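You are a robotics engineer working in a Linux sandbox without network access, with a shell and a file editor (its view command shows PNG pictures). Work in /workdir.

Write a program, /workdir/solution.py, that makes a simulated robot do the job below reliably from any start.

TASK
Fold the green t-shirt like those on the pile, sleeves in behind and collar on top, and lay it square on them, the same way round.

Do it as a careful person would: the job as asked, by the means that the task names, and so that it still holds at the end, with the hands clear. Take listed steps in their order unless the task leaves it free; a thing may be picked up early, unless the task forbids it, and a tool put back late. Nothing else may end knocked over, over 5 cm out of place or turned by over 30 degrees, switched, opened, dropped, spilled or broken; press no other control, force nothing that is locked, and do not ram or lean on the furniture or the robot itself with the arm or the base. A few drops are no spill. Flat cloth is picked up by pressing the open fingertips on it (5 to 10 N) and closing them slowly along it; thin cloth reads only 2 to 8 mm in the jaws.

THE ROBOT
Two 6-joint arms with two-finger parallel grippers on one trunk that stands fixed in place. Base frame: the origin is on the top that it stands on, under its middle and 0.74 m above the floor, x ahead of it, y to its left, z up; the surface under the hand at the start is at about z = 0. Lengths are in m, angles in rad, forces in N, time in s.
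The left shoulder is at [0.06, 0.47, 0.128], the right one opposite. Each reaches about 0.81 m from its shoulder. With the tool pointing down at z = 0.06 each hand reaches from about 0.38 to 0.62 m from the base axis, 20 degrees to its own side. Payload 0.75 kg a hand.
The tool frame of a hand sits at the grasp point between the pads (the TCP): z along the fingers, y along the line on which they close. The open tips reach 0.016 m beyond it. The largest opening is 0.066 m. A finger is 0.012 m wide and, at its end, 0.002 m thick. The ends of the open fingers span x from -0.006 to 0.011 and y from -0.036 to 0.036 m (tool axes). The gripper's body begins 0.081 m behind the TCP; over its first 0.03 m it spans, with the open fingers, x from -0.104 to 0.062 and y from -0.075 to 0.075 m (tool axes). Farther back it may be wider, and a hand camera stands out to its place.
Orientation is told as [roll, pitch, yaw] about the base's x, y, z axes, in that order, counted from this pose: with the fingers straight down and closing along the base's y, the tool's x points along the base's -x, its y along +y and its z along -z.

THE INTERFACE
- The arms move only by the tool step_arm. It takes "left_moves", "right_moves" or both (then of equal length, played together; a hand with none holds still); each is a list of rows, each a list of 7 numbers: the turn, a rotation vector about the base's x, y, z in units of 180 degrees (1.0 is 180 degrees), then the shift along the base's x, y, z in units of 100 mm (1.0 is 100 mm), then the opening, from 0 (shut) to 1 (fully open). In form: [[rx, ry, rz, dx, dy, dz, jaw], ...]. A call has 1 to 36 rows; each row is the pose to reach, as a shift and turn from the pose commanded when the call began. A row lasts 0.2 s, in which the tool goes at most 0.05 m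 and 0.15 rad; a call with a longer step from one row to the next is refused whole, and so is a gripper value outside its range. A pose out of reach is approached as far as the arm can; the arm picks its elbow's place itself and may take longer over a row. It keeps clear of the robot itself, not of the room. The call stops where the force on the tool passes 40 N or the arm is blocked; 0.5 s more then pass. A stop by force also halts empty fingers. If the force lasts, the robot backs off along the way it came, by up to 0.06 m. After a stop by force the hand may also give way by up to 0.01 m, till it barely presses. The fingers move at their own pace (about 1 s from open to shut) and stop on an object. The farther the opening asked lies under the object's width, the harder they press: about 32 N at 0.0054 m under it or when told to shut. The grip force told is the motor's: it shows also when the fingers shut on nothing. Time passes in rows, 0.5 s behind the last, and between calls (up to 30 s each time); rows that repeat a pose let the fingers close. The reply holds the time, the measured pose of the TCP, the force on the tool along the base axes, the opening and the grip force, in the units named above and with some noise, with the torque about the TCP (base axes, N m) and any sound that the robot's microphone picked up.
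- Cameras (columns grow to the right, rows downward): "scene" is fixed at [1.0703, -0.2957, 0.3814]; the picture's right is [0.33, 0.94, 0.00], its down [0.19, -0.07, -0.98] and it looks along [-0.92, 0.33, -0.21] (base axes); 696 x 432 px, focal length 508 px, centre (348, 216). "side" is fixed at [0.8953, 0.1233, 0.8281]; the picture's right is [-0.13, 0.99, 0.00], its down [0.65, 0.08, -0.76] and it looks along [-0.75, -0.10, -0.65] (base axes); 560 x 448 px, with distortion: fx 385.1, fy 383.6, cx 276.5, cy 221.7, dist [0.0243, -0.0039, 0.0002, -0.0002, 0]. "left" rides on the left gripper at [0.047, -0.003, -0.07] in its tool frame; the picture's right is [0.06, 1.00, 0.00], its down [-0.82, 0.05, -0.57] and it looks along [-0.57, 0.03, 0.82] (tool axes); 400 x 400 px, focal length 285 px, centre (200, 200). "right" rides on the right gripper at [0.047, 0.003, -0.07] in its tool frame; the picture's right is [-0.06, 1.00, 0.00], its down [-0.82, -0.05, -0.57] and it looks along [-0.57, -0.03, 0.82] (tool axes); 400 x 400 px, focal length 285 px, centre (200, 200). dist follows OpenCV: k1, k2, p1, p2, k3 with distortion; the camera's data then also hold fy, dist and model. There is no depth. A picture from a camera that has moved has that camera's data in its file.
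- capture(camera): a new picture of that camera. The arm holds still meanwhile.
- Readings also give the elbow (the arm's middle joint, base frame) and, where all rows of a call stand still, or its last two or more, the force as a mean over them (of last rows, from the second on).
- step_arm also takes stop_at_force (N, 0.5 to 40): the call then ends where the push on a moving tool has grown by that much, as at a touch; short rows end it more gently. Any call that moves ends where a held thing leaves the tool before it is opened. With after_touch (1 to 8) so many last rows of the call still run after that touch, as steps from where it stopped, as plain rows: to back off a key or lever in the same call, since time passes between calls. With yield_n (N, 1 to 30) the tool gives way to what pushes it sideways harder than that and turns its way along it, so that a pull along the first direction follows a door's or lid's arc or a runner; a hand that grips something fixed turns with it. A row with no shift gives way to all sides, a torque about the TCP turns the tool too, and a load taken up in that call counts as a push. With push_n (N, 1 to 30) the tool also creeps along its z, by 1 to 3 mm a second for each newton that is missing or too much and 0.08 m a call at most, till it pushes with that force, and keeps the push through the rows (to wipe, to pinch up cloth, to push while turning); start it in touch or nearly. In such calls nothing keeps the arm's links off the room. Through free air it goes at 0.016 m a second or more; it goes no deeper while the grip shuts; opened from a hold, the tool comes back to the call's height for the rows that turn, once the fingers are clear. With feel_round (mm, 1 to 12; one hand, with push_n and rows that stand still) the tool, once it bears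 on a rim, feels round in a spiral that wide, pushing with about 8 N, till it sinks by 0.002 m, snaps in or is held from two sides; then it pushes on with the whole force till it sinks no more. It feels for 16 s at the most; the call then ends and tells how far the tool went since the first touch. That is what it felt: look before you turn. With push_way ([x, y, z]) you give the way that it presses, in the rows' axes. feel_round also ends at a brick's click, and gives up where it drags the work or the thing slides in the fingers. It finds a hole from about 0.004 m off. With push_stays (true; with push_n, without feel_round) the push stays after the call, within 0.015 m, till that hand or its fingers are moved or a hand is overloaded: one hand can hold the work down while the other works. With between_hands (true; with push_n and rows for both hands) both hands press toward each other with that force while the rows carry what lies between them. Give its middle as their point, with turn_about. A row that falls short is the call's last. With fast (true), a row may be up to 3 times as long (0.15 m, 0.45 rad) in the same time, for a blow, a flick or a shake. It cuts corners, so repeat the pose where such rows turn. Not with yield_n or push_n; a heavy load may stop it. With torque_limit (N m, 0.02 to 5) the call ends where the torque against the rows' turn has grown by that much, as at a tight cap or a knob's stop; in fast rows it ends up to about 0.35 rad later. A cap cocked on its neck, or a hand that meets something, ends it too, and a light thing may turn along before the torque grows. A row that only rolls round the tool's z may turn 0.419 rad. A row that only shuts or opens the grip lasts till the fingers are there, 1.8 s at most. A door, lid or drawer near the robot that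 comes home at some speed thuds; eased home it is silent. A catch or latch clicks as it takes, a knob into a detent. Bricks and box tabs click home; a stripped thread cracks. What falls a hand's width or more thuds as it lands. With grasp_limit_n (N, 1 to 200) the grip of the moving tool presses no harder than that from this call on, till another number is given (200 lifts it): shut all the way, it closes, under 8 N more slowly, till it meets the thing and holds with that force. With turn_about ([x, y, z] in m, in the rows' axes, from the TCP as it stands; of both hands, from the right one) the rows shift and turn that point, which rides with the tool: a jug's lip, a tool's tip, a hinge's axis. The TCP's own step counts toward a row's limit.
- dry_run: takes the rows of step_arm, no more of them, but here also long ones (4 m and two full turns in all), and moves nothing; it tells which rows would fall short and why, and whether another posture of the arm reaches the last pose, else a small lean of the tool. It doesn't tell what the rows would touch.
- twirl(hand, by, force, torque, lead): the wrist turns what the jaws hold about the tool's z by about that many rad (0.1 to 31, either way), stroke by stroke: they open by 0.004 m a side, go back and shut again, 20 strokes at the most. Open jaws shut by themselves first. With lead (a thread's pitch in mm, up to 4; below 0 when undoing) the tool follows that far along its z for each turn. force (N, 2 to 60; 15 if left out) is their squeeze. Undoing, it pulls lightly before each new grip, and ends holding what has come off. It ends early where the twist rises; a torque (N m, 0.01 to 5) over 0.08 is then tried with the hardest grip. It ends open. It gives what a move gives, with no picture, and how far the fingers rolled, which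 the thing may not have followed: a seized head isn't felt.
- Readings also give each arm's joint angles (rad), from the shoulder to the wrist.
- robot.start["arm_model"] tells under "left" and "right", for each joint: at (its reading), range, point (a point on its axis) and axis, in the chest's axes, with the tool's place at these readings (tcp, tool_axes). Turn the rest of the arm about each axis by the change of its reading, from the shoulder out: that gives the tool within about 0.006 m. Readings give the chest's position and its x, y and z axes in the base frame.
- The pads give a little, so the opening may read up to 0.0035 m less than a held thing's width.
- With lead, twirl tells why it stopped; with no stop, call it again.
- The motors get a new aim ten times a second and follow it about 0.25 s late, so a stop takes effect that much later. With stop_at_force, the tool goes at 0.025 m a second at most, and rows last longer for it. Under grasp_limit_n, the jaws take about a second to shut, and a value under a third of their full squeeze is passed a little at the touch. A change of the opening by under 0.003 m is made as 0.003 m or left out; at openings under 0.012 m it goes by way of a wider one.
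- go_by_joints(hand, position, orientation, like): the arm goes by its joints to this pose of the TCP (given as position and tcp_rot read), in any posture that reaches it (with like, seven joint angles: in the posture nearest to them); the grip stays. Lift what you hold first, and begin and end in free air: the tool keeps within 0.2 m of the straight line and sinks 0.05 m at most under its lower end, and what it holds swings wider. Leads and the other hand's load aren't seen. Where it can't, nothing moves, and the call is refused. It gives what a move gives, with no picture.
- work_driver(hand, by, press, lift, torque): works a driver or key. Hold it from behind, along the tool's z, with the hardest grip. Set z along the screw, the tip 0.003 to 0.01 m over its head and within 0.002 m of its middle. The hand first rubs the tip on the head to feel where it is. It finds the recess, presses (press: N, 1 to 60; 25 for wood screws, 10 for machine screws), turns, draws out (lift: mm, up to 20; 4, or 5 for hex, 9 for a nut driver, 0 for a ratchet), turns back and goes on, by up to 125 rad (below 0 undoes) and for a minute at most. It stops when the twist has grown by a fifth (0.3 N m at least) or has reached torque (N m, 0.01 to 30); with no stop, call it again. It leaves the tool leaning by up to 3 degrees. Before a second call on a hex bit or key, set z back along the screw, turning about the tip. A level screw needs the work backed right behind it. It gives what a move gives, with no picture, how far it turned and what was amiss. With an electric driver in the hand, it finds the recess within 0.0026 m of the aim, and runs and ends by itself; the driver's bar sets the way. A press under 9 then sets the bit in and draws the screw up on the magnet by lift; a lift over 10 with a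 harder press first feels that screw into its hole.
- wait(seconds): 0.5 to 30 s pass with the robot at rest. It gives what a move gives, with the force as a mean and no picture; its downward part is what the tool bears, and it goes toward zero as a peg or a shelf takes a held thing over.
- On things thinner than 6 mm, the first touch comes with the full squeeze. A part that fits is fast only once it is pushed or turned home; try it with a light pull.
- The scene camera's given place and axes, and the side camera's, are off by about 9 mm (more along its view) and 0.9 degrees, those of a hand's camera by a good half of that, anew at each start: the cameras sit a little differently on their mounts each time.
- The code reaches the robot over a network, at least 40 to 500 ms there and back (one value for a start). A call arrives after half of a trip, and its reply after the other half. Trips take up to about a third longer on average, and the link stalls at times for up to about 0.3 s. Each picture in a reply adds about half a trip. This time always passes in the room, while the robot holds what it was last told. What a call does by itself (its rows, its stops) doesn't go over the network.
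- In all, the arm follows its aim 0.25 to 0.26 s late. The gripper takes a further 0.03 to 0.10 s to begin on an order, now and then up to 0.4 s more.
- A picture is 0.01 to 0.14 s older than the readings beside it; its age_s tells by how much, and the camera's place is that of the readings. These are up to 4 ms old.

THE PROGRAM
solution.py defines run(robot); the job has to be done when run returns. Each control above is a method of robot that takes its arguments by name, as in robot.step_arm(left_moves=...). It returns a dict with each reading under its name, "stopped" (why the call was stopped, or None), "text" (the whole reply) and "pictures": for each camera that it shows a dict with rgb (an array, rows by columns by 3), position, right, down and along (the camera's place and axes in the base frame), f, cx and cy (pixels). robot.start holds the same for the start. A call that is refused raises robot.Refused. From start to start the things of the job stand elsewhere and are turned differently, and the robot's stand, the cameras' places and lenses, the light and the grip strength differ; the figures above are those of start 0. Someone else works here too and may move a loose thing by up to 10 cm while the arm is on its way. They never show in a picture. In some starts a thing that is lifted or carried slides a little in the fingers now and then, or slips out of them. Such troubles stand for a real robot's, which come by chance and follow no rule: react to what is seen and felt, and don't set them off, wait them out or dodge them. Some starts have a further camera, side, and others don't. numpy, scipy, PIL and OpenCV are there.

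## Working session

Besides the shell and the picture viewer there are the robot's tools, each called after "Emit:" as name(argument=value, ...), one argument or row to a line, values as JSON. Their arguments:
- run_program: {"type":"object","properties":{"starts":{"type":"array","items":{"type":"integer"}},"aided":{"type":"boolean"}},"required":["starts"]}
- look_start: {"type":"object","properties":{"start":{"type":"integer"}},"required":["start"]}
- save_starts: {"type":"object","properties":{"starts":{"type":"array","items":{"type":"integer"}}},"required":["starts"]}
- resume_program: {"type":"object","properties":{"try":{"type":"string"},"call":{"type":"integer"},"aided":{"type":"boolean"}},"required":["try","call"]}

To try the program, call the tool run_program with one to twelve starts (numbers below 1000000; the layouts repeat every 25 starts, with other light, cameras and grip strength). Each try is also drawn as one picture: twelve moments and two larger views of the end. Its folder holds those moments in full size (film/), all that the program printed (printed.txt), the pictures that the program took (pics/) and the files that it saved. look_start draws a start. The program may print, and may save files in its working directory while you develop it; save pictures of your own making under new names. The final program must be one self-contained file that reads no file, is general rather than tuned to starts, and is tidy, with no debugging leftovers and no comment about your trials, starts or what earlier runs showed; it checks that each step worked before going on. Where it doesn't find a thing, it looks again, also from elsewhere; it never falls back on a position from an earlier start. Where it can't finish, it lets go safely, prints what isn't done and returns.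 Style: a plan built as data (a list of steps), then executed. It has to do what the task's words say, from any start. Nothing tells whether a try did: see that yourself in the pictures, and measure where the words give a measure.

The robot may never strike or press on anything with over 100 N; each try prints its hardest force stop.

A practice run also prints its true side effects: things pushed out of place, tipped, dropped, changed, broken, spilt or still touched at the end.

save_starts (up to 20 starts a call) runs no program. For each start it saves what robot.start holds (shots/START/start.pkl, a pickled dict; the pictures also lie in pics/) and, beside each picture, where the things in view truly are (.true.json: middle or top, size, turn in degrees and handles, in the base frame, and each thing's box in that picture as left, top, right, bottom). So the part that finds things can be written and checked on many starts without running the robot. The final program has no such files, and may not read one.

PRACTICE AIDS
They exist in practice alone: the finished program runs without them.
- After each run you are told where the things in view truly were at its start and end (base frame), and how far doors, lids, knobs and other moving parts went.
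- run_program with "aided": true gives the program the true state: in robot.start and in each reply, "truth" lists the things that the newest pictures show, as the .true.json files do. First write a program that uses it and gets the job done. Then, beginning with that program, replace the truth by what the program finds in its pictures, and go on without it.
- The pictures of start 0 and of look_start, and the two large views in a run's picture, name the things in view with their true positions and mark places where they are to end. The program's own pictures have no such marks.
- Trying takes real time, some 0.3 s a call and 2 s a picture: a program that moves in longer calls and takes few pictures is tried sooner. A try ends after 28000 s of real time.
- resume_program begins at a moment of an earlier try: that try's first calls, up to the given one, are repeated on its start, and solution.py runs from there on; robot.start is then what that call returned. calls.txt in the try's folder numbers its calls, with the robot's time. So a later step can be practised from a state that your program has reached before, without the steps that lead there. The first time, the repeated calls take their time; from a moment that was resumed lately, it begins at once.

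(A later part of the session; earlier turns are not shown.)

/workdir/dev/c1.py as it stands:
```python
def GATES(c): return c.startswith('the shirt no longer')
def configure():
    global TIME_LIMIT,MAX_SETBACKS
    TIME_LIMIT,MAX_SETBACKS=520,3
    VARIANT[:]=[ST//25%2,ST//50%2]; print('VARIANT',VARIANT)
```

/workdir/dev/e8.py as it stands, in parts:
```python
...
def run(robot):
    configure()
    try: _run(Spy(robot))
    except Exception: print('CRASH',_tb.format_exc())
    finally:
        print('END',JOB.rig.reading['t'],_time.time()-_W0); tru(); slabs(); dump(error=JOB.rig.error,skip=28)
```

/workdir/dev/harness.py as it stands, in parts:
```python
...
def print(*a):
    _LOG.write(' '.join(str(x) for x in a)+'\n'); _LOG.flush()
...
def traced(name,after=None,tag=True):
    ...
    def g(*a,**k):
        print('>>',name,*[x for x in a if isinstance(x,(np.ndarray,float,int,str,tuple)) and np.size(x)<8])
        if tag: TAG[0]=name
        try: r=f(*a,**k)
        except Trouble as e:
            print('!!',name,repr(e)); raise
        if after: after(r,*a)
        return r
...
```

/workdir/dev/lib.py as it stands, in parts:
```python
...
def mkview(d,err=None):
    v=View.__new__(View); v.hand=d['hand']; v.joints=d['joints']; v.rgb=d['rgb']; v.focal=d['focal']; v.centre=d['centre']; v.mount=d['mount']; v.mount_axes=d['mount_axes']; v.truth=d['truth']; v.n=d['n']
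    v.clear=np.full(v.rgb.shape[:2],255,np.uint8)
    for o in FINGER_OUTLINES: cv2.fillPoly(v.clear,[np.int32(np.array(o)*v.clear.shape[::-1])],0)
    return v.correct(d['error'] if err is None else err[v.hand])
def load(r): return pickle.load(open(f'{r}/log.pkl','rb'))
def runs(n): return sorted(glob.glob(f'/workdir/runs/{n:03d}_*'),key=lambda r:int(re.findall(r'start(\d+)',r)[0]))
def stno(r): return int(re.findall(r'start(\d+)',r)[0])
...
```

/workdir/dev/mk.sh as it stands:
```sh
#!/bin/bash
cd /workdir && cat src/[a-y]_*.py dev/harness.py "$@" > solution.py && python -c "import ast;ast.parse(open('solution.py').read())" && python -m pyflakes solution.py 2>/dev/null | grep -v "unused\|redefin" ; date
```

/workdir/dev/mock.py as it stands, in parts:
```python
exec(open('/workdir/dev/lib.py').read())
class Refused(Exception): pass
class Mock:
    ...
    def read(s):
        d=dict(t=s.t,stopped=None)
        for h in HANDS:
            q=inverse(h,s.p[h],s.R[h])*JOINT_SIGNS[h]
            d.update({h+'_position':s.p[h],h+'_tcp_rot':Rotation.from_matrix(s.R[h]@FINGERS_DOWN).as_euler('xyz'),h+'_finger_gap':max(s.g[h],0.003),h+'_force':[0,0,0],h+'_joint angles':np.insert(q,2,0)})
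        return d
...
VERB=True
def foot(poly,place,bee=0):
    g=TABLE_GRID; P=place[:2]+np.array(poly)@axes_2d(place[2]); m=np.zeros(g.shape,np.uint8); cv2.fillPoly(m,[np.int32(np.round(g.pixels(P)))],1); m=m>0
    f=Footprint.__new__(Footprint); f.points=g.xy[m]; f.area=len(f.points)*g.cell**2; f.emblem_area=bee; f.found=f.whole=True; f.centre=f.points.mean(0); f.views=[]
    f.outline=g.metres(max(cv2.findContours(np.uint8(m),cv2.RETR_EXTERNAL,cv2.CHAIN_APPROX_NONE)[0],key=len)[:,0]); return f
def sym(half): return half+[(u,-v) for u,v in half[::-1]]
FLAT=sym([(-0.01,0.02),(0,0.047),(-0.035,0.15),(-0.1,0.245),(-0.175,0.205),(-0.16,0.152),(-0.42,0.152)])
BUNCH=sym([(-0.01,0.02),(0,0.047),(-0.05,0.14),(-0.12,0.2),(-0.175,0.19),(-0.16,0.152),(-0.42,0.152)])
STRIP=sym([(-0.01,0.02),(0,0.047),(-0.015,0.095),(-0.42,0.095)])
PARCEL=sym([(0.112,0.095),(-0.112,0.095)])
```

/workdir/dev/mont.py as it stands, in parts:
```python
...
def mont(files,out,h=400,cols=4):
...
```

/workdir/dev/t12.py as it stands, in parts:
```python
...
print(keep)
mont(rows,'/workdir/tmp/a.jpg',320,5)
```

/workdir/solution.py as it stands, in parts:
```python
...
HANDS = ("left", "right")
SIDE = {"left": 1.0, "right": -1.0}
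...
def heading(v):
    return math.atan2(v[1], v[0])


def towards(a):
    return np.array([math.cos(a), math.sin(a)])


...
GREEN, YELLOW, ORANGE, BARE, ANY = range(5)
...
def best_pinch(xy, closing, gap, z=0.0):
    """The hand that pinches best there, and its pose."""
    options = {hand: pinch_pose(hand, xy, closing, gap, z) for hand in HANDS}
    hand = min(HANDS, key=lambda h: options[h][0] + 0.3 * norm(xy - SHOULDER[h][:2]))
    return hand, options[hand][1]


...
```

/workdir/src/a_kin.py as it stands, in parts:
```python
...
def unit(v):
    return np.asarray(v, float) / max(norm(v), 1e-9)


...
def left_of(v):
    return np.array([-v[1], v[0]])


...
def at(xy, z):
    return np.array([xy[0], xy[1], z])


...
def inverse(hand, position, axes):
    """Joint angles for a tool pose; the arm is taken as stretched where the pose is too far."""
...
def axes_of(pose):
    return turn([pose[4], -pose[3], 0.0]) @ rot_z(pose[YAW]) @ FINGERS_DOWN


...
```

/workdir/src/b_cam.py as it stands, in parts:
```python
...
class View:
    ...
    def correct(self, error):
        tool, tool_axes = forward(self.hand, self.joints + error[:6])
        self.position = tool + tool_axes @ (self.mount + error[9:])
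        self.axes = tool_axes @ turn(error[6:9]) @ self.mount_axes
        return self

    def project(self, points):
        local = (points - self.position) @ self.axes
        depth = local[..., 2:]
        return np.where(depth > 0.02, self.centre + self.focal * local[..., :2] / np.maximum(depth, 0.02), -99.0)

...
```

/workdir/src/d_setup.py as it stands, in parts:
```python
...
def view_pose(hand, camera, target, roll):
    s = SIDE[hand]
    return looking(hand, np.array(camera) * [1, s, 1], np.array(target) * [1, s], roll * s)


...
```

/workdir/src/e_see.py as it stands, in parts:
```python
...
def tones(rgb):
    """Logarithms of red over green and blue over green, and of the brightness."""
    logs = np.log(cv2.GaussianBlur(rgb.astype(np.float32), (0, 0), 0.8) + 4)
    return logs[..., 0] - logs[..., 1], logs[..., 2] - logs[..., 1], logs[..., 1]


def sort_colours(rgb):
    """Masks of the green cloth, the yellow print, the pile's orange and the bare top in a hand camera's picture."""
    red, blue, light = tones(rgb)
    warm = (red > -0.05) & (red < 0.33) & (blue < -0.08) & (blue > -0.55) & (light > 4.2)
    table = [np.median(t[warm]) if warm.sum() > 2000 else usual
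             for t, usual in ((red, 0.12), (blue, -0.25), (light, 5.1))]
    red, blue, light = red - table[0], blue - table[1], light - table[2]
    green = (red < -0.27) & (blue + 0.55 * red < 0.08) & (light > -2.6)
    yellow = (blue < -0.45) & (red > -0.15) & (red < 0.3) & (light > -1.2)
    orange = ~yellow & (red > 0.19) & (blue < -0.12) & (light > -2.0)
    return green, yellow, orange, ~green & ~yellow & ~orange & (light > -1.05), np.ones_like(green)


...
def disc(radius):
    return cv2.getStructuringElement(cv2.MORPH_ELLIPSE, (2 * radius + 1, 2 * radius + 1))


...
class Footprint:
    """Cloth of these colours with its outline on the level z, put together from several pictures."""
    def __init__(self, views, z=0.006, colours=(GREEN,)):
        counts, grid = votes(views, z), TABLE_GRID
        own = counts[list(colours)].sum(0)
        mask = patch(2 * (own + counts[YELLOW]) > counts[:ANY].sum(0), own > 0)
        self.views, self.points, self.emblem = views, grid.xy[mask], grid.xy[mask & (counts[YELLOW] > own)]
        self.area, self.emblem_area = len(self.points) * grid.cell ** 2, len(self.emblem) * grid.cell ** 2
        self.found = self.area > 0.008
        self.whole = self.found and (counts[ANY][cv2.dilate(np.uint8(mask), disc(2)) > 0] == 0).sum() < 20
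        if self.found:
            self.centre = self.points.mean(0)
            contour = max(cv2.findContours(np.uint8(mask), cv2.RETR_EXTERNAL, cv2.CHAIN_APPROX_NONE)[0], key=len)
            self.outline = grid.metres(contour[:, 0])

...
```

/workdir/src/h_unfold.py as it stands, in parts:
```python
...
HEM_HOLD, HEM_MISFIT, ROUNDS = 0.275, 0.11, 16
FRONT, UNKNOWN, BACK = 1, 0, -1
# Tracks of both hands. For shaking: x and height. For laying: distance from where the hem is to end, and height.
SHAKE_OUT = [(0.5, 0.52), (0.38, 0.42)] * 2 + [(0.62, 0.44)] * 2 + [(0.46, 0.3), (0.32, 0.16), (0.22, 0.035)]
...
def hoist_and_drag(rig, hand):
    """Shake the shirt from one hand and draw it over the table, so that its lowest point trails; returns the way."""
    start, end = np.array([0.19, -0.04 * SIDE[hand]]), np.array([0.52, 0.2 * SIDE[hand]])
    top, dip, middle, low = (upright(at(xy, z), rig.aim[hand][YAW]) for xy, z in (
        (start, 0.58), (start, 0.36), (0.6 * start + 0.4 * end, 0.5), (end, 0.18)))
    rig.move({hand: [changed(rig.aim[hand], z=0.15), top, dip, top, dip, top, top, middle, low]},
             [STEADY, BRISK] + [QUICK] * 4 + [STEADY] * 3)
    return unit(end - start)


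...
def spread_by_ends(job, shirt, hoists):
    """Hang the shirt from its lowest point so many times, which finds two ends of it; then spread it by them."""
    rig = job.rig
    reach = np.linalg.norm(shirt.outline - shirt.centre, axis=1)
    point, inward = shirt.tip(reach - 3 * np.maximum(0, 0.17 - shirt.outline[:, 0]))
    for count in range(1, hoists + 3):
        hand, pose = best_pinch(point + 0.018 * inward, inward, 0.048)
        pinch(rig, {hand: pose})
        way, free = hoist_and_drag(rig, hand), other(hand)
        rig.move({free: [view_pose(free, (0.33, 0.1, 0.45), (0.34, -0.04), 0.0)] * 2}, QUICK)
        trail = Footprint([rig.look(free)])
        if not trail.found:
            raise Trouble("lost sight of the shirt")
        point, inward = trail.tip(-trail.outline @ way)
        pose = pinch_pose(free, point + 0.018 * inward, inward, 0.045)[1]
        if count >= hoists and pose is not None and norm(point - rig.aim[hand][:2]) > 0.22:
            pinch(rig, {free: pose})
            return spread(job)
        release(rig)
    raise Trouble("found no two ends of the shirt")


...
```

```bash
cd /workdir && cat > dev/v1.py <<'EOF'
exec(open('/workdir/dev/lib.py').read())
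# raw views with footprints: args run:start:first_n:last_n ...
ims=[]
for a in sys.argv[1:]:
    n,st,lo,hi=map(int,a.split(':')); d=load(f'/workdir/runs/{n:03d}_start{st}')
    for v in d['views']:
        if lo<=v['n']<=hi:
            V=mkview(v); im=V.rgb[...,::-1].copy(); f=Footprint([V])
            if f.found:
                for p in V.project(np.column_stack([f.outline,np.full(len(f.outline),0.006)])): cv2.circle(im,np.int32(p),1,(255,0,255),-1)
            cv2.putText(im,f"{st}:{v['n']} {f.area:.3f}",(5,390),0,0.8,(0,0,255),2); ims.append(im)
mont(ims,'/workdir/tmp/a.jpg',320,5)
EOF
python dev/v1.py 18:9:45:84 18:97:45:70 18:68:45:46 18:92:45:46 18:94:45:46; for s in 9 97 92 94; do echo == $s; awk '/^>> spread_by_ends/{c++} c==1' runs/018_start$s/log.txt | grep -v "off(mm)" | head -24 | cut -c1-190; done
```

```text
== 9
>> spread_by_ends 2
  #47 [95s t=64.4] rows=14 {'fast': True} | l [0.3343, 0.4357, 0.2844] F[0.5, -0.1, 2.7] gap 0.0659
  #48 [102s t=67.9] rows=14 {'fast': True} | r [0.1771, -0.1369, 0.0601] F[0.0, 0.1, 1.8] gap 0.047
  #49 [116s t=69.1] rows=3 {} | r [0.1779, -0.1342, 0.0271] F[-0.8, -0.5, 4.7] gap 0.047
  #50 [150s t=71.7] rows=5 {'push_n': 7} | r [0.1759, -0.133, 0.0226] F[-0.4, -0.3, 9.5] gap 0.0022
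  #51 [227s t=79.7] rows=36 {'fast': True} | r [0.4508, -0.1534, 0.2872] F[-1.9, -2.1, -1.5] gap 0.0019
  #52 [245s t=81.2] rows=4 {'fast': True} | r [0.5196, -0.2073, 0.1689] F[-8.0, -4.2, -2.6] gap 0.0019
  #53 [264s t=83.2] rows=6 {'fast': True} | l [0.3313, 0.0685, 0.3692] F[-4.3, 3.0, -3.3] gap 0.0659
!! spread_by_ends Trouble('lost sight of the shirt')
  #55 [274s t=84.2] rows=1 {} | r [0.5211, -0.2069, 0.1282] F[5.9, 3.6, 2.2] gap 0.0019
  #56 [286s t=85.7] rows=1 {} | r [0.5208, -0.2074, 0.1236] F[6.2, 4.4, 1.4] gap 0.04
  #57 [294s t=86.5] rows=1 {} | r [0.5199, -0.2079, 0.1404] F[-2.7, -1.4, -2.0] gap 0.04
  #58 [304s t=90.5] rows=16 {'fast': True} | l [0.3452, 0.1522, 0.4877] F[1.2, -2.6, 2.8] gap 0.0659 | r [0.3497, -0.1643, 0.4827] F[0.9, 0.1, -1.9] gap 0.0656
SHIRT #60 t=90.5 area 0.033 bee 0.0000 misfit 0.243 L 0.128 up 0.98 hem [ 0.459 -0.216] reach [np.float64(0.148), np.float64(0.143)] top [np.float64(-0.04), np.float64(-0.02)] vmax 0.148 -0.
   TRUTH [[0.508, -0.138, 0.002], [0.459, -0.125, 0.002], [0.365, -0.105, 0.001], [0.535, -0.23, 0.001]] [0.463, -0.194, 0.004] 0.24 0.069
== 97
>> spread_by_ends 2
  #47 [100s t=70.7] rows=14 {'fast': True} | r [0.3203, -0.4497, 0.2861] F[2.1, -0.6, 2.1] gap 0.0659
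  #48 [102s t=73.6] rows=11 {'fast': True} | l [0.2358, 0.0608, 0.0546] F[0.7, -0.7, 0.5] gap 0.0477
  #49 [107s t=75.0] rows=3 {} | l [0.2338, 0.061, 0.0227] F[0.6, -0.5, 2.3] gap 0.0477
  #50 [128s t=77.7] rows=5 {'push_n': 7} | l [0.2304, 0.0586, 0.0186] F[-0.9, 1.0, 6.0] gap 0.0058
  #51 [227s t=85.7] rows=36 {'fast': True} | l [0.453, 0.1451, 0.2912] F[-5.0, 3.9, -3.8] gap 0.0051
  #52 [248s t=87.2] rows=4 {'fast': True} | l [0.5235, 0.1973, 0.1757] F[-7.0, 3.8, -3.7] gap 0.0051
  #53 [275s t=89.1] rows=6 {'fast': True} | r [0.3282, -0.0837, 0.3565] F[-3.0, -2.6, -2.6] gap 0.0659
  #55 [299s t=90.7] rows=2 {} | l [0.5242, 0.1979, 0.1258] F[7.8, -4.0, 1.5] gap 0.0051
  #56 [316s t=92.0] rows=1 {} | l [0.5237, 0.1979, 0.1253] F[8.7, -5.2, 0.9] gap 0.04
  #57 [324s t=92.9] rows=1 {} | l [0.5236, 0.1976, 0.1421] F[-3.0, 1.1, -1.9] gap 0.04
  #58 [327s t=94.9] rows=6 {'fast': True} | r [0.3221, -0.4498, 0.281] F[2.3, -0.4, 2.0] gap 0.0659
  #59 [329s t=96.8] rows=6 {'fast': True} | l [0.3735, 0.0984, 0.0602] F[0.4, -0.9, 1.7] gap 0.048
  #60 [339s t=98.1] rows=3 {} | l [0.376, 0.0989, 0.0262] F[0.1, -0.1, 2.5] gap 0.048
  #61 [381s t=101.3] rows=5 {'push_n': 7} | l [0.3809, 0.102, 0.0217] F[-0.3, 2.2, 7.4] gap 0.0032
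  #62 [475s t=109.2] rows=36 {'fast': True} | l [0.4288, 0.1272, 0.3215] F[0.5, 0.6, 0.6] gap 0.0029
  #63 [497s t=111.0] rows=5 {'fast': True} | l [0.5151, 0.1915, 0.1721] F[-7.2, 5.1, -3.6] gap 0.0029
  #64 [518s t=112.9] rows=6 {'fast': True} | r [0.3295, -0.0837, 0.3539] F[-4.6, -3.9, -3.0] gap 0.0659
!! spread_by_ends Trouble('lost sight of the shirt')
  #66 [532s t=114.2] rows=1 {} | l [0.5163, 0.1916, 0.1256] F[7.8, -4.8, 0.2] gap 0.0029
  #67 [546s t=115.6] rows=1 {} | l [0.5159, 0.1917, 0.1233] F[8.3, -5.0, 1.3] gap 0.04
  #68 [554s t=116.5] rows=1 {} | l [0.5144, 0.1924, 0.1358] F[-1.1, 1.2, -2.4] gap 0.04
  #69 [560s t=120.5] rows=16 {'fast': True} | l [0.3467, 0.156, 0.4873] F[-1.8, 2.7, -4.2] gap 0.0659 | r [0.3501, -0.1693, 0.4788] F[3.4, 3.6, 5.6] gap 0.0659
SHIRT #71 t=120.5 area 0.034 bee 0.0000 misfit 0.241 L 0.136 up -0.40 hem [0.419 0.22 ] reach [np.float64(0.141), np.float64(0.152)] top [np.float64(-0.007), np.float64(-0.112)] vmax 0.141 -
== 92
>> spread_by_ends 2
  #47 [90s t=60.9] rows=14 {'fast': True} | l [0.3216, 0.4447, 0.2835] F[0.6, 0.5, 1.1] gap 0.066
  #48 [95s t=64.7] rows=16 {'fast': True} | r [0.46, -0.2569, 0.0507] F[0.4, 0.5, 1.8] gap 0.0474
  #49 [103s t=65.8] rows=3 {} | r [0.4622, -0.2565, 0.0189] F[0.5, 0.9, 2.2] gap 0.0474
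  #50 [126s t=68.2] rows=5 {'push_n': 7} | r [0.4601, -0.2491, 0.0175] F[-0.5, 1.7, 6.2] gap 0.0
!! spread_by_ends Miss('the fingers shut on nothing')
  #51 [137s t=69.4] rows=1 {} | r [0.463, -0.2574, 0.0176] F[-2.1, -1.8, 5.3] gap 0.0397
  #52 [145s t=70.2] rows=1 {} | r [0.459, -0.2587, 0.02] F[-1.5, -0.6, -0.1] gap 0.04
  #53 [155s t=71.4] rows=3 {} | r [0.4606, -0.2566, 0.1069] F[1.0, 0.4, -3.0] gap 0.04
  #54 [162s t=74.8] rows=14 {'fast': True} | l [0.3394, 0.1689, 0.4777] F[-1.2, 3.6, -4.2] gap 0.066 | r [0.3476, -0.1611, 0.4857] F[-1.9, -3.1, -5.4] gap 0.066
SHIRT #56 t=74.8 area 0.032 bee 0.0002 misfit 0.325 L 0.147 up -2.74 hem [ 0.482 -0.143] reach [np.float64(0.102), np.float64(0.145)] top [np.float64(-0.082), np.float64(-0.017)] vmax 0.102 
   TRUTH [[0.455, -0.148, 0.001], [0.411, -0.129, 0.001], [0.386, -0.048, 0.002], [0.385, -0.25, 0.003]] [0.352, -0.141, 0.002] 0.22 0.082
== 94
>> spread_by_ends 2
  #47 [110s t=79.6] rows=14 {'fast': True} | r [0.3242, -0.4471, 0.293] F[1.0, -0.1, 1.4] gap 0.066
  #48 [113s t=83.8] rows=17 {'fast': True} | l [0.2891, 0.366, 0.057] F[0.1, -0.1, 1.7] gap 0.049
  #49 [119s t=85.3] rows=3 {} | l [0.291, 0.367, 0.0247] F[1.6, 0.5, 2.1] gap 0.049
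  #50 [139s t=88.1] rows=5 {'push_n': 7} | l [0.2926, 0.3643, 0.0193] F[1.0, -2.1, 8.3] gap 0.0
!! spread_by_ends Miss('the fingers shut on nothing')
  #51 [153s t=89.9] rows=1 {} | l [0.292, 0.3665, 0.0194] F[-0.3, 1.1, 10.3] gap 0.0392
  #52 [164s t=91.0] rows=1 {} | l [0.2858, 0.368, 0.0267] F[0.3, 0.1, -2.0] gap 0.04
  #53 [172s t=92.5] rows=3 {} | l [0.2856, 0.3653, 0.1224] F[-0.1, -0.9, -1.2] gap 0.04
  #54 [177s t=96.4] rows=15 {'fast': True} | l [0.336, 0.1629, 0.4819] F[-2.2, 2.1, -4.9] gap 0.066 | r [0.3429, -0.1717, 0.4866] F[-1.5, -3.5, -5.9] gap 0.066
SHIRT #56 t=96.4 area 0.032 bee 0.0001 misfit 0.361 L 0.158 up 0.66 hem [0.299 0.243] reach [np.float64(0.112), np.float64(0.136)] top [np.float64(-0.057), np.float64(-0.056)] vmax 0.112 -0.
   TRUTH [[0.302, 0.248, 0.001], [0.35, 0.245, 0.001], [0.402, 0.179, 0.002], [0.327, 0.371, 0.002]] [0.401, 0.279, 0.002] 0.23 0.084
```

View /workdir/tmp/a.jpg

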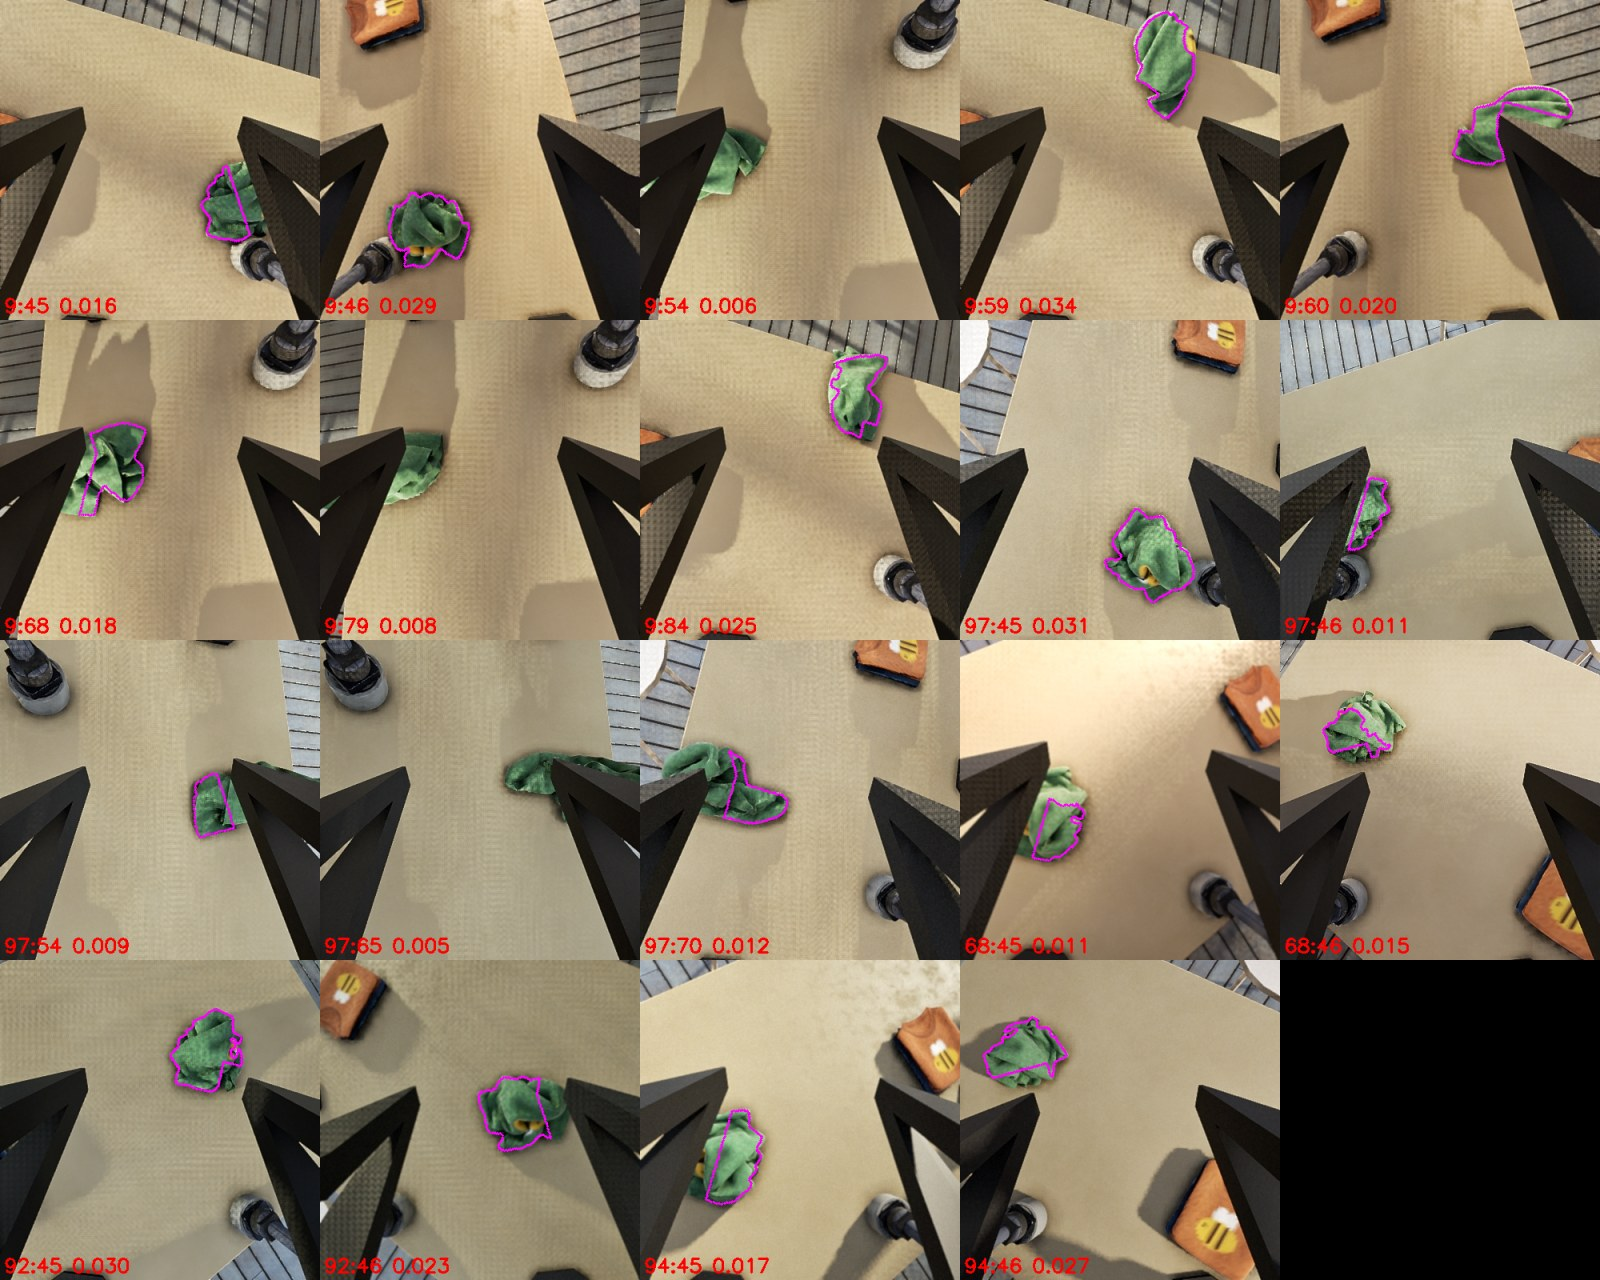

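```bash
cd /workdir && cat > dev/t15.py <<'EOF'
exec(open('/workdir/dev/lib.py').read())
import matplotlib; 
EOF
python -c "import matplotlib" 2>&1; cat > dev/t15.py <<'EOF'
exec(open('/workdir/dev/lib.py').read())
# scatter of tones for last survey of each start, inside true hull (green) vs ring outside
ims=[]
for r in runs(18):
    d=load(r); pl=np.full((300,600,3),255,np.uint8)
    for v in d['views'][28:30]+d['views'][-2:]:
        V=mkview(v); red,blue,light=tones(V.rgb); m=sort_colours(V.rgb)
        warm = (red > -0.05) & (red < 0.33) & (blue < -0.08) & (blue > -0.55) & (light > 4.2)
        t=[np.median(x[warm]) for x in (red,blue,light)]
        if v is d['views'][28] or v is d['views'][-1]: print(stno(r),np.round(t,2))
        f=Footprint([V]); k=np.zeros(red.shape,np.uint8)
        if not f.found: continue
        cv2.fillPoly(k,[np.int32(V.project(np.column_stack([f.outline,np.full(len(f.outline),0.006)])))],1); k=(cv2.dilate(k,disc(30))>0)&(V.clear>0)
        for a,b,l,g in zip(red[k][::3],blue[k][::3],light[k][::3],m[0][k][::3]):
            c=(0,160,0) if g else (0,0,200)
            x=int(np.clip((a+1.0)*200,0,299)); pl[int(np.clip((5.7-l)*90,0,299)),x]=c; pl[int(np.clip((0.2-b)*200,0,299)),300+x]=c
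    for x in (200,500): cv2.line(pl,(x,0),(x,299),(200,200,200),1)
    cv2.putText(pl,str(stno(r)),(5,290),0,0.8,(0,0,0),2); ims.append(pl)
im=np.vstack([np.hstack(ims[i:i+3]) for i in range(0,12,3)]); cv2.imwrite('/workdir/tmp/a.jpg',im)
EOF
python dev/t15.py
```

```text
Traceback (most recent call last):
  File "<string>", line 1, in <module>
    import matplotlib
ModuleNotFoundError: No module named 'matplotlib'
3 [ 0.05 -0.15  5.31]
3 [ 0.07 -0.16  5.26]
9 [ 0.1  -0.24  5.19]
9 [ 0.13 -0.26  4.98]
14 [ 0.09 -0.2   5.07]
14 [ 0.1  -0.21  5.16]
33 [ 0.12 -0.29  4.95]
33 [ 0.1  -0.26  5.24]
40 [ 0.08 -0.16  5.17]
40 [ 0.08 -0.18  5.02]
41 [ 0.03 -0.15  5.02]
41 [ 0.02 -0.14  5.02]
60 [ 0.1  -0.21  5.2 ]
60 [ 0.1  -0.2   5.13]
62 [ 0.17 -0.3   4.81]
62 [ 0.1  -0.27  4.99]
68 [ 0.14 -0.22  5.09]
68 [ 0.08 -0.17  5.38]
92 [ 0.05 -0.19  5.06]
92 [ 0.06 -0.22  5.09]
94 [ 0.07 -0.2   5.28]
94 [ 0.09 -0.21  5.16]
97 [ 0.07 -0.18  5.22]
97 [ 0.05 -0.17  5.06]
```

View /workdir/tmp/a.jpg

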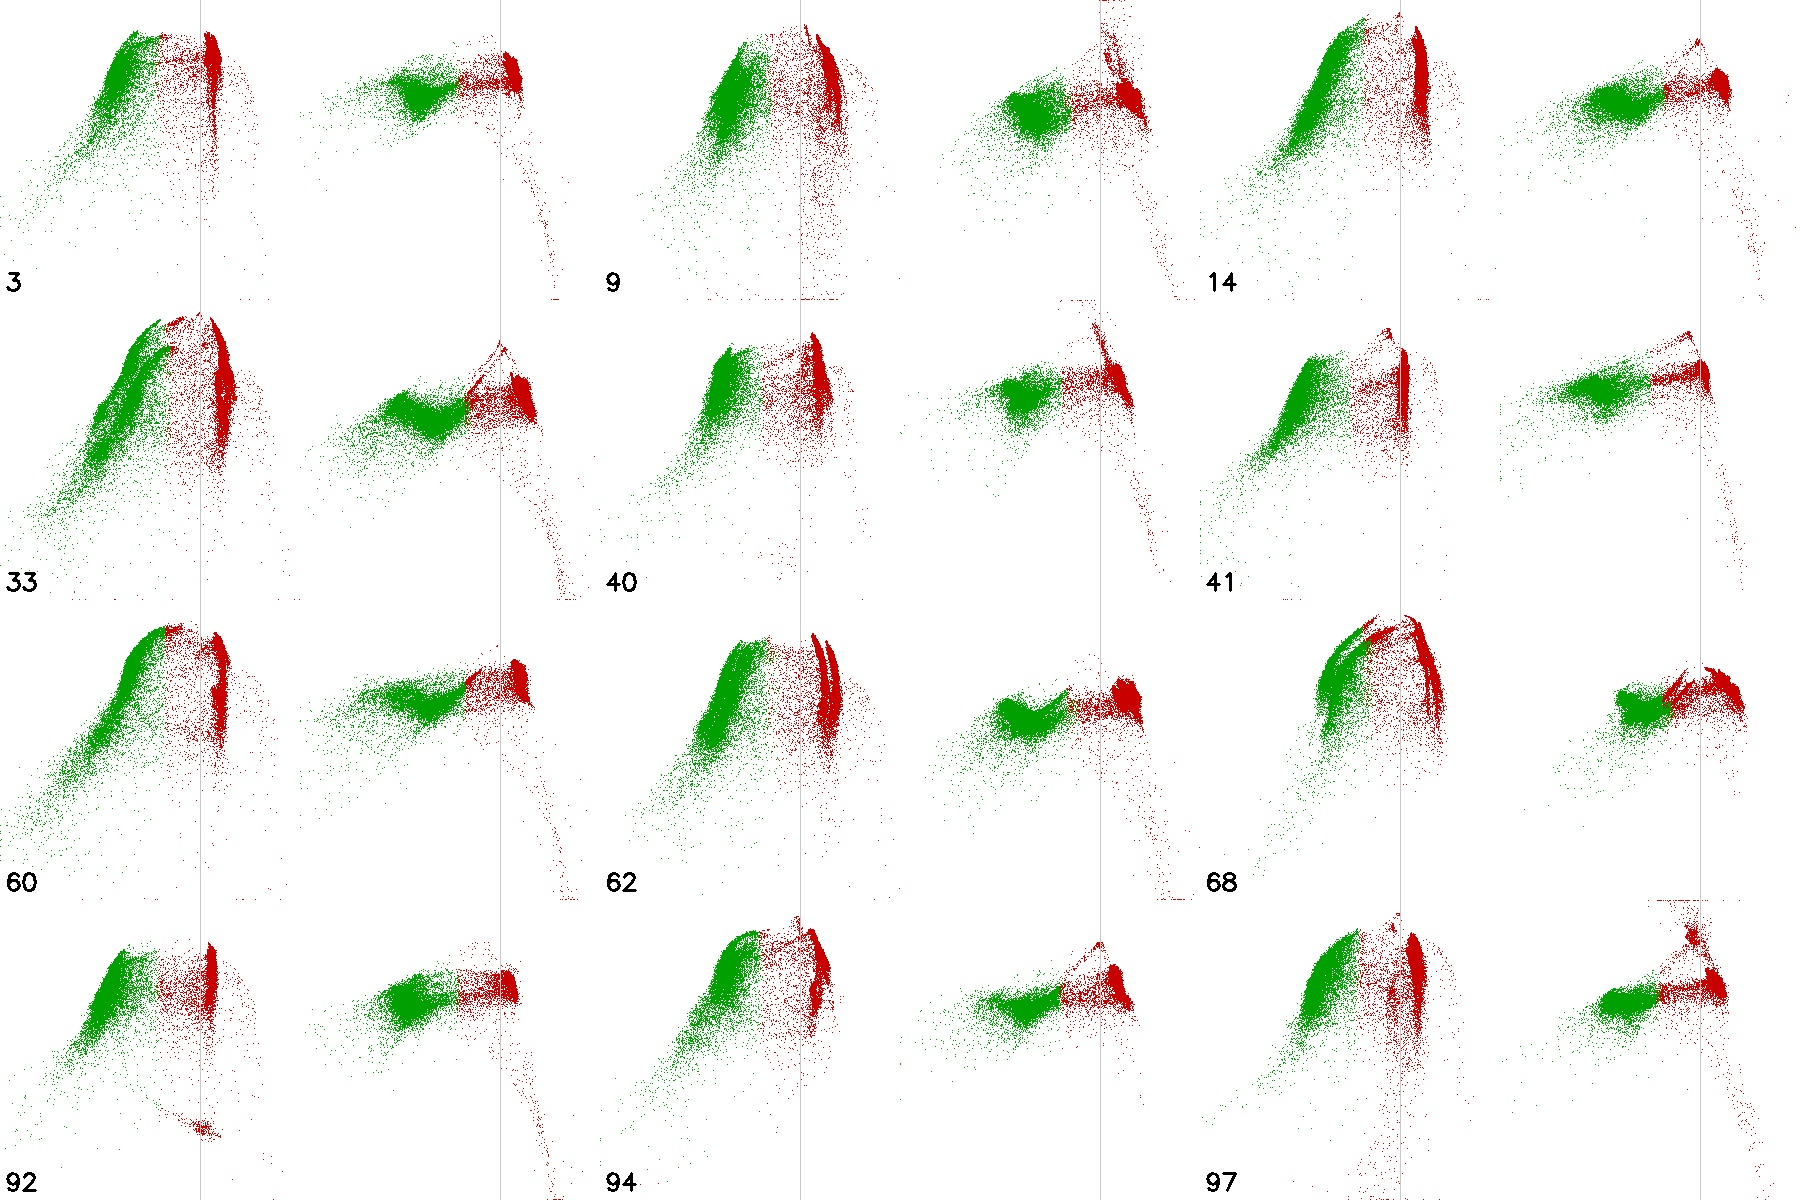

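```bash
cd /workdir && python - <<'EOF'
p='src/e_see.py'; s=open(p).read()
s=s.replace("""    red, blue, light = red - table[0], blue - table[1], light - table[2]
    green = (red < -0.27) & (blue""","""    margin = np.interp(light, (4.8, 5.45), (0.27, 0.13))  # colours pale in bright light
    red, blue, light = red - table[0], blue - table[1], light - table[2]
    green = (red < -margin) & (blue""")
s=s.replace("self.found = self.area > 0.008","self.found = self.area > 0.004")
open(p,'w').write(s)
p='dev/harness.py'; s=open(p).read()
s=s.replace("isinstance(x,(np.ndarray,float,int,str,tuple)) and np.size(x)<8","isinstance(x,(np.ndarray,float,int,str)) and np.size(x)<8")
open(p,'w').write(s)
EOF
cat > dev/t16.py <<'EOF'
exec(open('/workdir/dev/lib.py').read())
d=load('/workdir/runs/018_start9'); V={v['hand']:mkview(v) for v in d['views'][28:30]}
h='left'; v=V[h]; s=-1
S=np.array([0.17,-0.07*s]); E=np.array([0.49,0.16*s]); w=unit(E-S)
P=np.array([at(S+a*w+b*left_of(w),0.005) for a in np.arange(-0.02,0.34,0.02) for b in np.arange(-0.11,0.111,0.02)])
out=[]
for cx,cy,cz,tx,ty,roll in itertools.product((0.22,0.28,0.34),(0.06,0.12,0.18),(0.45,0.52),(0.2,0.26,0.32,0.38),(-0.08,0,0.08,0.16),(-2.4,-1.6,-0.8,0,0.8,1.6,2.4)):
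    p=view_pose(h,(cx,cy,cz),(tx,ty),roll)
    if p is None: continue
    v.joints=inverse(h,p[:3],axes_of(p)); v.correct(np.zeros(12)); uv=np.round(v.project(P)).astype(int); ok=(uv>=0).all(1)&(uv<400).all(1)
    sc=(v.clear[uv[ok,1],uv[ok,0]]>0).sum()/len(P); out.append((round(sc,2),-round(abs(roll),1),(cx,cy,cz),(tx,ty),roll,p))
out.sort(key=lambda o:(-o[0],-o[1]))
for o in out[:14]: print(o)
EOF
python dev/t16.py
```

```text
(np.float64(1.0), 0, (0.22, 0.06, 0.52), (0.2, 0.08), 0, array([ 0.218,  0.062,  0.436,  0.454, -0.32 , -3.772,  0.066]))
(np.float64(1.0), 0, (0.22, 0.18, 0.45), (0.32, 0), 0, array([ 0.236,  0.15 ,  0.373, -0.38 , -0.185, -0.36 ,  0.066]))
(np.float64(1.0), 0, (0.34, 0.06, 0.52), (0.38, -0.08), 0, array([ 0.348,  0.038,  0.439,  0.652, -0.472, -3.473,  0.066]))
(np.float64(1.0), 0, (0.34, 0.18, 0.52), (0.32, 0.16), 0, array([ 0.336,  0.175,  0.436, -0.223, -0.619,  1.265,  0.066]))
(np.float64(1.0), -0.8, (0.22, 0.06, 0.52), (0.2, 0.08), 0.8, array([ 0.218,  0.062,  0.436,  0.454, -0.32 , -3.772,  0.066]))
(np.float64(1.0), -0.8, (0.22, 0.06, 0.52), (0.26, 0), 0.8, array([ 0.228,  0.05 ,  0.437,  0.661, -0.289, -3.424,  0.066]))
(np.float64(1.0), -0.8, (0.28, 0.06, 0.52), (0.26, 0), 0.8, array([ 0.278,  0.05 ,  0.436,  0.498, -0.406, -3.626,  0.066]))
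(np.float64(1.0), -0.8, (0.28, 0.18, 0.52), (0.38, 0.08), 0.8, array([ 0.297,  0.165,  0.439,  0.663,  0.205, -2.424,  0.066]))
(np.float64(1.0), -0.8, (0.34, 0.06, 0.52), (0.38, -0.08), 0.8, array([ 0.348,  0.038,  0.439,  0.652, -0.472, -3.473,  0.066]))
(np.float64(1.0), -0.8, (0.34, 0.12, 0.52), (0.2, 0.08), 0.8, array([ 0.319,  0.113,  0.439,  0.204, -0.474, -3.819,  0.066]))
(np.float64(1.0), -0.8, (0.34, 0.12, 0.52), (0.26, 0), 0.8, array([ 0.329,  0.101,  0.439,  0.443, -0.391, -3.384,  0.066]))
(np.float64(1.0), -0.8, (0.34, 0.12, 0.52), (0.38, 0), 0.8, array([ 0.348,  0.101,  0.438,  0.689, -0.19 , -3.061,  0.066]))
(np.float64(1.0), -0.8, (0.34, 0.18, 0.52), (0.32, 0.16), -0.8, array([ 0.336,  0.175,  0.436, -0.223, -0.619,  1.265,  0.066]))
(np.float64(1.0), -1.6, (0.22, 0.06, 0.52), (0.2, 0.08), 1.6, array([ 0.218,  0.062,  0.436,  0.454, -0.32 , -3.772,  0.066]))
```

```bash
cd /workdir && python - <<'EOF'
p='src/h_unfold.py'; s=open(p).read()
s=s.replace("np.array([0.19, -0.04 * SIDE[hand]]), np.array([0.52, 0.2 * SIDE[hand]])","np.array([0.175, -0.07 * SIDE[hand]]), np.array([0.495, 0.165 * SIDE[hand]])")
s=s.replace("view_pose(free, (0.33, 0.1, 0.45), (0.34, -0.04), 0.0)","view_pose(free, *TRAIL_VIEW)")
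s=s.replace("FRONT, UNKNOWN, BACK = 1, 0, -1","FRONT, UNKNOWN, BACK = 1, 0, -1\nTRAIL_VIEW = ((0.22, 0.18, 0.45), (0.32, 0.0), 0.0)")
s=s.replace("""    for count in range(1, hoists + 3):
        hand, pose = best_pinch(point + 0.018 * inward, inward, 0.048)
""","""    for count in range(1, hoists + 3):
        depth = 0.035 if count == 1 and hoists > 1 else 0.018  # a heap's outline looks wider than it is
        hand, pose = best_pinch(point + depth * inward, inward, 0.048)
""")
open(p,'w').write(s)
EOF
cat > dev/mockrun.py <<'EOF'
import os,sys; os.chdir('/workdir/tmp')
src=open('/workdir/dev/mock.py').read().split('\n',1)[1]
exec(open('/workdir/solution.py').read()); exec(src); VERB=False
F=int(sys.argv[1]); HOME=np.array([0.407,0.483,3.16]) if F==2 else np.array([0.343,-0.433,0.02]); STATE=dict(pile=HOME)
def tour(rig): return []
def calibrate(v): return {h:np.zeros(12) for h in HANDS},500
def pilefoot(pl):
    f=foot(PARCEL,pl,0.003); f.emblem=(pl[:2]-0.03*towards(pl[2]))[None]; return f
_fp=first_push
def first_push(*a): STATE['pile']=_fp(*a); return STATE['pile']
_FP=Footprint
def scene():
    lay=JOB.lay; place=np.r_[lay.hem+0.41*lay.up,heading(lay.up)]; t=TAG[0]; STATE[t]=STATE.get(t,0)+1
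    if t in('clear_lane',): return foot(PARCEL,np.r_[0.3,0,0.5])
    if t=='spread_by_ends': return foot(sym([(0.1,0.02),(-0.1,0.22)]),np.r_[0.33,0,0.1])
    if t=='spread_again': return foot(FLAT,place,0.003)
    if t=='lay_by_hem': return foot(BUNCH,place) if STATE[t]>1 else foot(FLAT,np.r_[JOB.sideways.hem+0.41*JOB.sideways.up,heading(JOB.sideways.up)])
    if t in('pull_sleeves',): return foot(FLAT,place)
    if t.startswith('fold_') and t!='fold_in_half':
        STATE['f']=STATE.get('f',0)+1; return foot(FLAT if STATE['f']<3 else STRIP,place)
    return pilefoot(np.r_[lay.hem+0.09*lay.up,heading(-lay.up)])
def FP(views,z=0.006,colours=(GREEN,)):
    if ORANGE in colours or z>0.04: return pilefoot(STATE['pile']+[0.018*(TAG[0]=='see_stack'),0,0])
    return scene() if len(views)>1 else foot(PARCEL,np.r_[0.33,0,0.5])
class Footprint(_FP):
    def __new__(cls,*a,**k): return FP(*a,**k) if a else object.__new__(_FP)
run(Mock())
EOF
dev/mk.sh dev/e8.py dev/c1.py; for F in 1 2; do python dev/mockrun.py $F; grep -vE "^  #|off\(mm" tmp/log.txt | cut -c1-130 | tail -70; done
```

```text
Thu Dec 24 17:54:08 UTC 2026
>> fold_sleeve 1
>> fold_over 1 [ 0.283 -0.251] [0.226 0.974]
SHIRT #110 t=199.40000000000012 area 0.141 bee 0.0000 misfit 0.036 L 0.419 up -3.14 hem [ 0.6  -0.02] reach [np.float64(0.246), np
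FOLDED L 0.419 up -3.14 hem [ 0.6  -0.02] reach [np.float64(0.246), np.float64(0.244)] top [np.float64(-0.015), np.float64(-0.015)
>> fold_hem_corner 1
>> fold_over 1 [ 0.588 -0.16 ] [-0.708  0.706] -0.008
SHIRT #121 t=221.50000000000014 area 0.141 bee 0.0000 misfit 0.036 L 0.419 up -3.14 hem [ 0.6  -0.02] reach [np.float64(0.246), np
FOLDED L 0.419 up -3.14 hem [ 0.6  -0.02] reach [np.float64(0.246), np.float64(0.244)] top [np.float64(-0.015), np.float64(-0.015)
>> fold_over 1 [ 0.28  -0.256] [-1.    -0.001]
SHIRT #132 t=241.80000000000015 area 0.080 bee 0.0000 misfit 0.357 L 0.223 up -2.11 hem [0.44  0.075] reach [np.float64(0.235), np
FOLDED L 0.419 up -3.14 hem [ 0.6  -0.02] reach [np.float64(0.096), np.float64(0.094)] top [np.float64(-0.419), np.float64(-0.419)
>> fold_side -1
>> fold_sleeve -1
>> fold_over -1 [0.203 0.062] [ 0.594 -0.805]
SHIRT #143 t=263.1000000000002 area 0.080 bee 0.0000 misfit 0.357 L 0.223 up -2.11 hem [0.44  0.075] reach [np.float64(0.235), np.
FOLDED L 0.419 up -3.14 hem [ 0.6  -0.02] reach [np.float64(0.096), np.float64(0.094)] top [np.float64(-0.419), np.float64(-0.419)
>> fold_hem_corner -1
>> fold_over -1 [0.588 0.064] [-0.706 -0.708] -0.008
SHIRT #154 t=284.4000000000002 area 0.080 bee 0.0000 misfit 0.357 L 0.223 up -2.11 hem [0.44  0.075] reach [np.float64(0.235), np.
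FOLDED L 0.419 up -3.14 hem [ 0.6  -0.02] reach [np.float64(0.096), np.float64(0.094)] top [np.float64(-0.419), np.float64(-0.419)
>> fold_in_half
SHIRT #165 t=304.7000000000002 area 0.043 bee 0.0030 misfit 0.277 L 0.198 up 1.86 hem [ 0.5   -0.116] reach [np.float64(0.107), np
>> fetch_pile
>> see_pile [ 0.343 -0.433  0.002] False
SEEN [ 0.343 -0.433  0.002] miss [0. 0.]
   SLABS []
>> shove right [-0.002  1.   ]
PUSH right lean 0.15 [ 0.343 -0.562] [ 0.343 -0.332]
>> see_pile [ 0.343 -0.233  0.002] False
SEEN [ 0.342 -0.233  0.037] miss [-0.001  0.   ]
   SLABS []
>> shove right [-0.999  0.043]
PUSH right lean 0.15 [ 0.491 -0.238] [ 0.36  -0.248]
>> see_pile [ 0.242 -0.233 -0.043] False
SEEN [ 0.242 -0.232 -0.08 ] miss [0.    0.001]
   SLABS []
>> shove right [0.035 0.999]
PUSH right lean 0.15 [ 0.24  -0.361] [ 0.246 -0.111]
>> see_pile [ 0.241 -0.012 -0.035] False
SEEN [ 0.241 -0.011 -0.064] miss [0. 0.]
   SLABS []
SHIRT #189 t=350.9000000000002 area 0.043 bee 0.0030 misfit 0.277 L 0.198 up 1.86 hem [ 0.5   -0.116] reach [np.float64(0.107), np
>> draw_parcel 0.0 0.004
>> see_stack
STACK off 0.019618598449294686 box (array([ 0.259, -0.011, -0.064]), array([0.113, 0.095]), np.float64(0.0031633401934218486)) pil
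   SLABS []
>> draw_parcel 0.042 0.0
>> see_stack
STACK off 0.019618598449294686 box (array([ 0.259, -0.011, -0.064]), array([0.113, 0.095]), np.float64(0.0031633401934218486)) pil
   SLABS []
>> draw_parcel 0.042 0.0
>> see_stack
STACK off 0.019618598449294686 box (array([ 0.259, -0.011, -0.064]), array([0.113, 0.095]), np.float64(0.0031633401934218486)) pil
   SLABS []
>> return_pile
>> see_pile [ 0.241 -0.011 -0.064] True
SEEN [ 0.241 -0.011 -0.064] miss [0. 0.]
   SLABS []
>> shove left [ 0.426 -0.905]
PUSH left lean 0.53 [0.227 0.121] [ 0.23  -0.204]
>> see_pile [ 0.294 -0.287  0.44 ] True
SEEN [ 0.294 -0.286  0.418] miss [0.    0.001]
   SLABS []
>> shove right [ 0.112 -0.994]
PUSH right lean 0.14 [ 0.259 -0.16 ] [ 0.351 -0.333]
>> see_pile [ 0.343 -0.433  0.112] True
SEEN [ 0.343 -0.433  0.103] miss [-0. -0.]
   SLABS []
END 466.30000000000024 3.7681665420532227
   SLABS []
>> fold_over 1 [0.146 0.16 ] [ 0.706 -0.708] -0.008
SHIRT #122 t=227.80000000000013 area 0.141 bee 0.0000 misfit 0.038 L 0.420 up -0.00 hem [0.134 0.02 ] reach [np.float64(0.244), np
FOLDED L 0.420 up -0.00 hem [0.134 0.02 ] reach [np.float64(0.244), np.float64(0.244)] top [np.float64(-0.018), np.float64(-0.016)
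>> fold_over 1 [0.454 0.254] [ 1.    -0.002]
SHIRT #133 t=247.90000000000012 area 0.081 bee 0.0000 misfit 0.357 L 0.231 up -2.17 hem [0.399 0.114] reach [np.float64(0.224), np
FOLDED L 0.420 up -0.00 hem [0.134 0.02 ] reach [np.float64(0.097), np.float64(0.096)] top [np.float64(-0.42), np.float64(-0.42)] 
>> fold_side -1
>> fold_sleeve -1
>> fold_over -1 [ 0.531 -0.064] [-0.606  0.796]
SHIRT #144 t=270.0000000000001 area 0.081 bee 0.0000 misfit 0.357 L 0.231 up -2.17 hem [0.399 0.114] reach [np.float64(0.224), np.
FOLDED L 0.420 up -0.00 hem [0.134 0.02 ] reach [np.float64(0.097), np.float64(0.096)] top [np.float64(-0.42), np.float64(-0.42)] 
>> fold_hem_corner -1
>> fold_over -1 [ 0.146 -0.064] [0.708 0.706] -0.008
SHIRT #155 t=290.7000000000001 area 0.081 bee 0.0000 misfit 0.357 L 0.231 up -2.17 hem [0.399 0.114] reach [np.float64(0.224), np.
FOLDED L 0.420 up -0.00 hem [0.134 0.02 ] reach [np.float64(0.097), np.float64(0.096)] top [np.float64(-0.42), np.float64(-0.42)] 
>> fold_in_half
SHIRT #165 t=310.50000000000006 area 0.044 bee 0.0030 misfit 0.277 L 0.200 up 1.85 hem [ 0.234 -0.076] reach [np.float64(0.108), n
>> fetch_pile
>> see_pile [ 0.407  0.483 -3.14 ] False
SEEN [ 0.407  0.483 -3.14 ] miss [0. 0.]
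   SLABS []
>> shove left [ 0.484 -0.875]
PUSH left lean 0.13 [0.384 0.612] [0.41  0.288]
>> see_pile [ 0.477  0.212 -2.636] False
SEEN [ 0.478  0.212 -2.607] miss [0. 0.]
   SLABS []
>> shove left [-0.035 -0.999]
PUSH left lean 0.25 [0.455 0.346] [0.555 0.119]
>> see_pile [ 0.503  0.023 -3.176] False
SEEN [0.503 0.023 3.142] miss [-0. -0.]
   SLABS []
SHIRT #183 t=345.80000000000007 area 0.044 bee 0.0030 misfit 0.277 L 0.200 up 1.85 hem [ 0.234 -0.076] reach [np.float64(0.108), n
>> draw_parcel 0.0 0.004
>> see_stack
STACK off 0.02011662671622781 box (array([0.521, 0.023, 3.142]), array([0.112, 0.096]), np.float64(0.0031437019445940545)) pile [0
   SLABS []
>> draw_parcel 0.042 0.0
>> see_stack
STACK off 0.02011662671622781 box (array([0.521, 0.023, 3.142]), array([0.112, 0.096]), np.float64(0.0031437019445940545)) pile [0
   SLABS []
>> draw_parcel 0.042 0.0
>> see_stack
STACK off 0.02011662671622781 box (array([0.521, 0.023, 3.142]), array([0.112, 0.096]), np.float64(0.0031437019445940545)) pile [0
   SLABS []
>> return_pile
>> see_pile [0.503 0.023 3.142] True
SEEN [0.503 0.023 3.142] miss [0. 0.]
   SLABS []
>> shove right [-0.08   0.997]
PUSH right lean 0.75 [ 0.513 -0.11 ] [0.517 0.021]
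>> see_pile [0.499 0.123 3.222] True
SEEN [ 0.499  0.123 -3.078] miss [-0.  0.]
   SLABS []
>> shove right [0.215 0.977]
PUSH right lean 0.72 [ 0.472 -0.012] [0.45  0.129]
>> see_pile [ 0.506  0.223 -3.358] True
SEEN [0.507 0.223 2.885] miss [0. 0.]
   SLABS []
>> shove left [-0.245  0.969]
PUSH left lean -0.04 [0.495 0.088] [0.555 0.408]
>> see_pile [0.508 0.503 3.389] True
SEEN [ 0.508  0.503 -2.889] miss [-0. -0.]
   SLABS []
>> shove left [-1.    -0.002]
PUSH left lean -0.15 [0.665 0.52 ] [0.533 0.46 ]
>> see_pile [ 0.407  0.483 -3.14 ] True
SEEN [ 0.407  0.483 -3.14 ] miss [-0. -0.]
   SLABS []
END 494.5999999999999 12.806232929229736
   SLABS []
```

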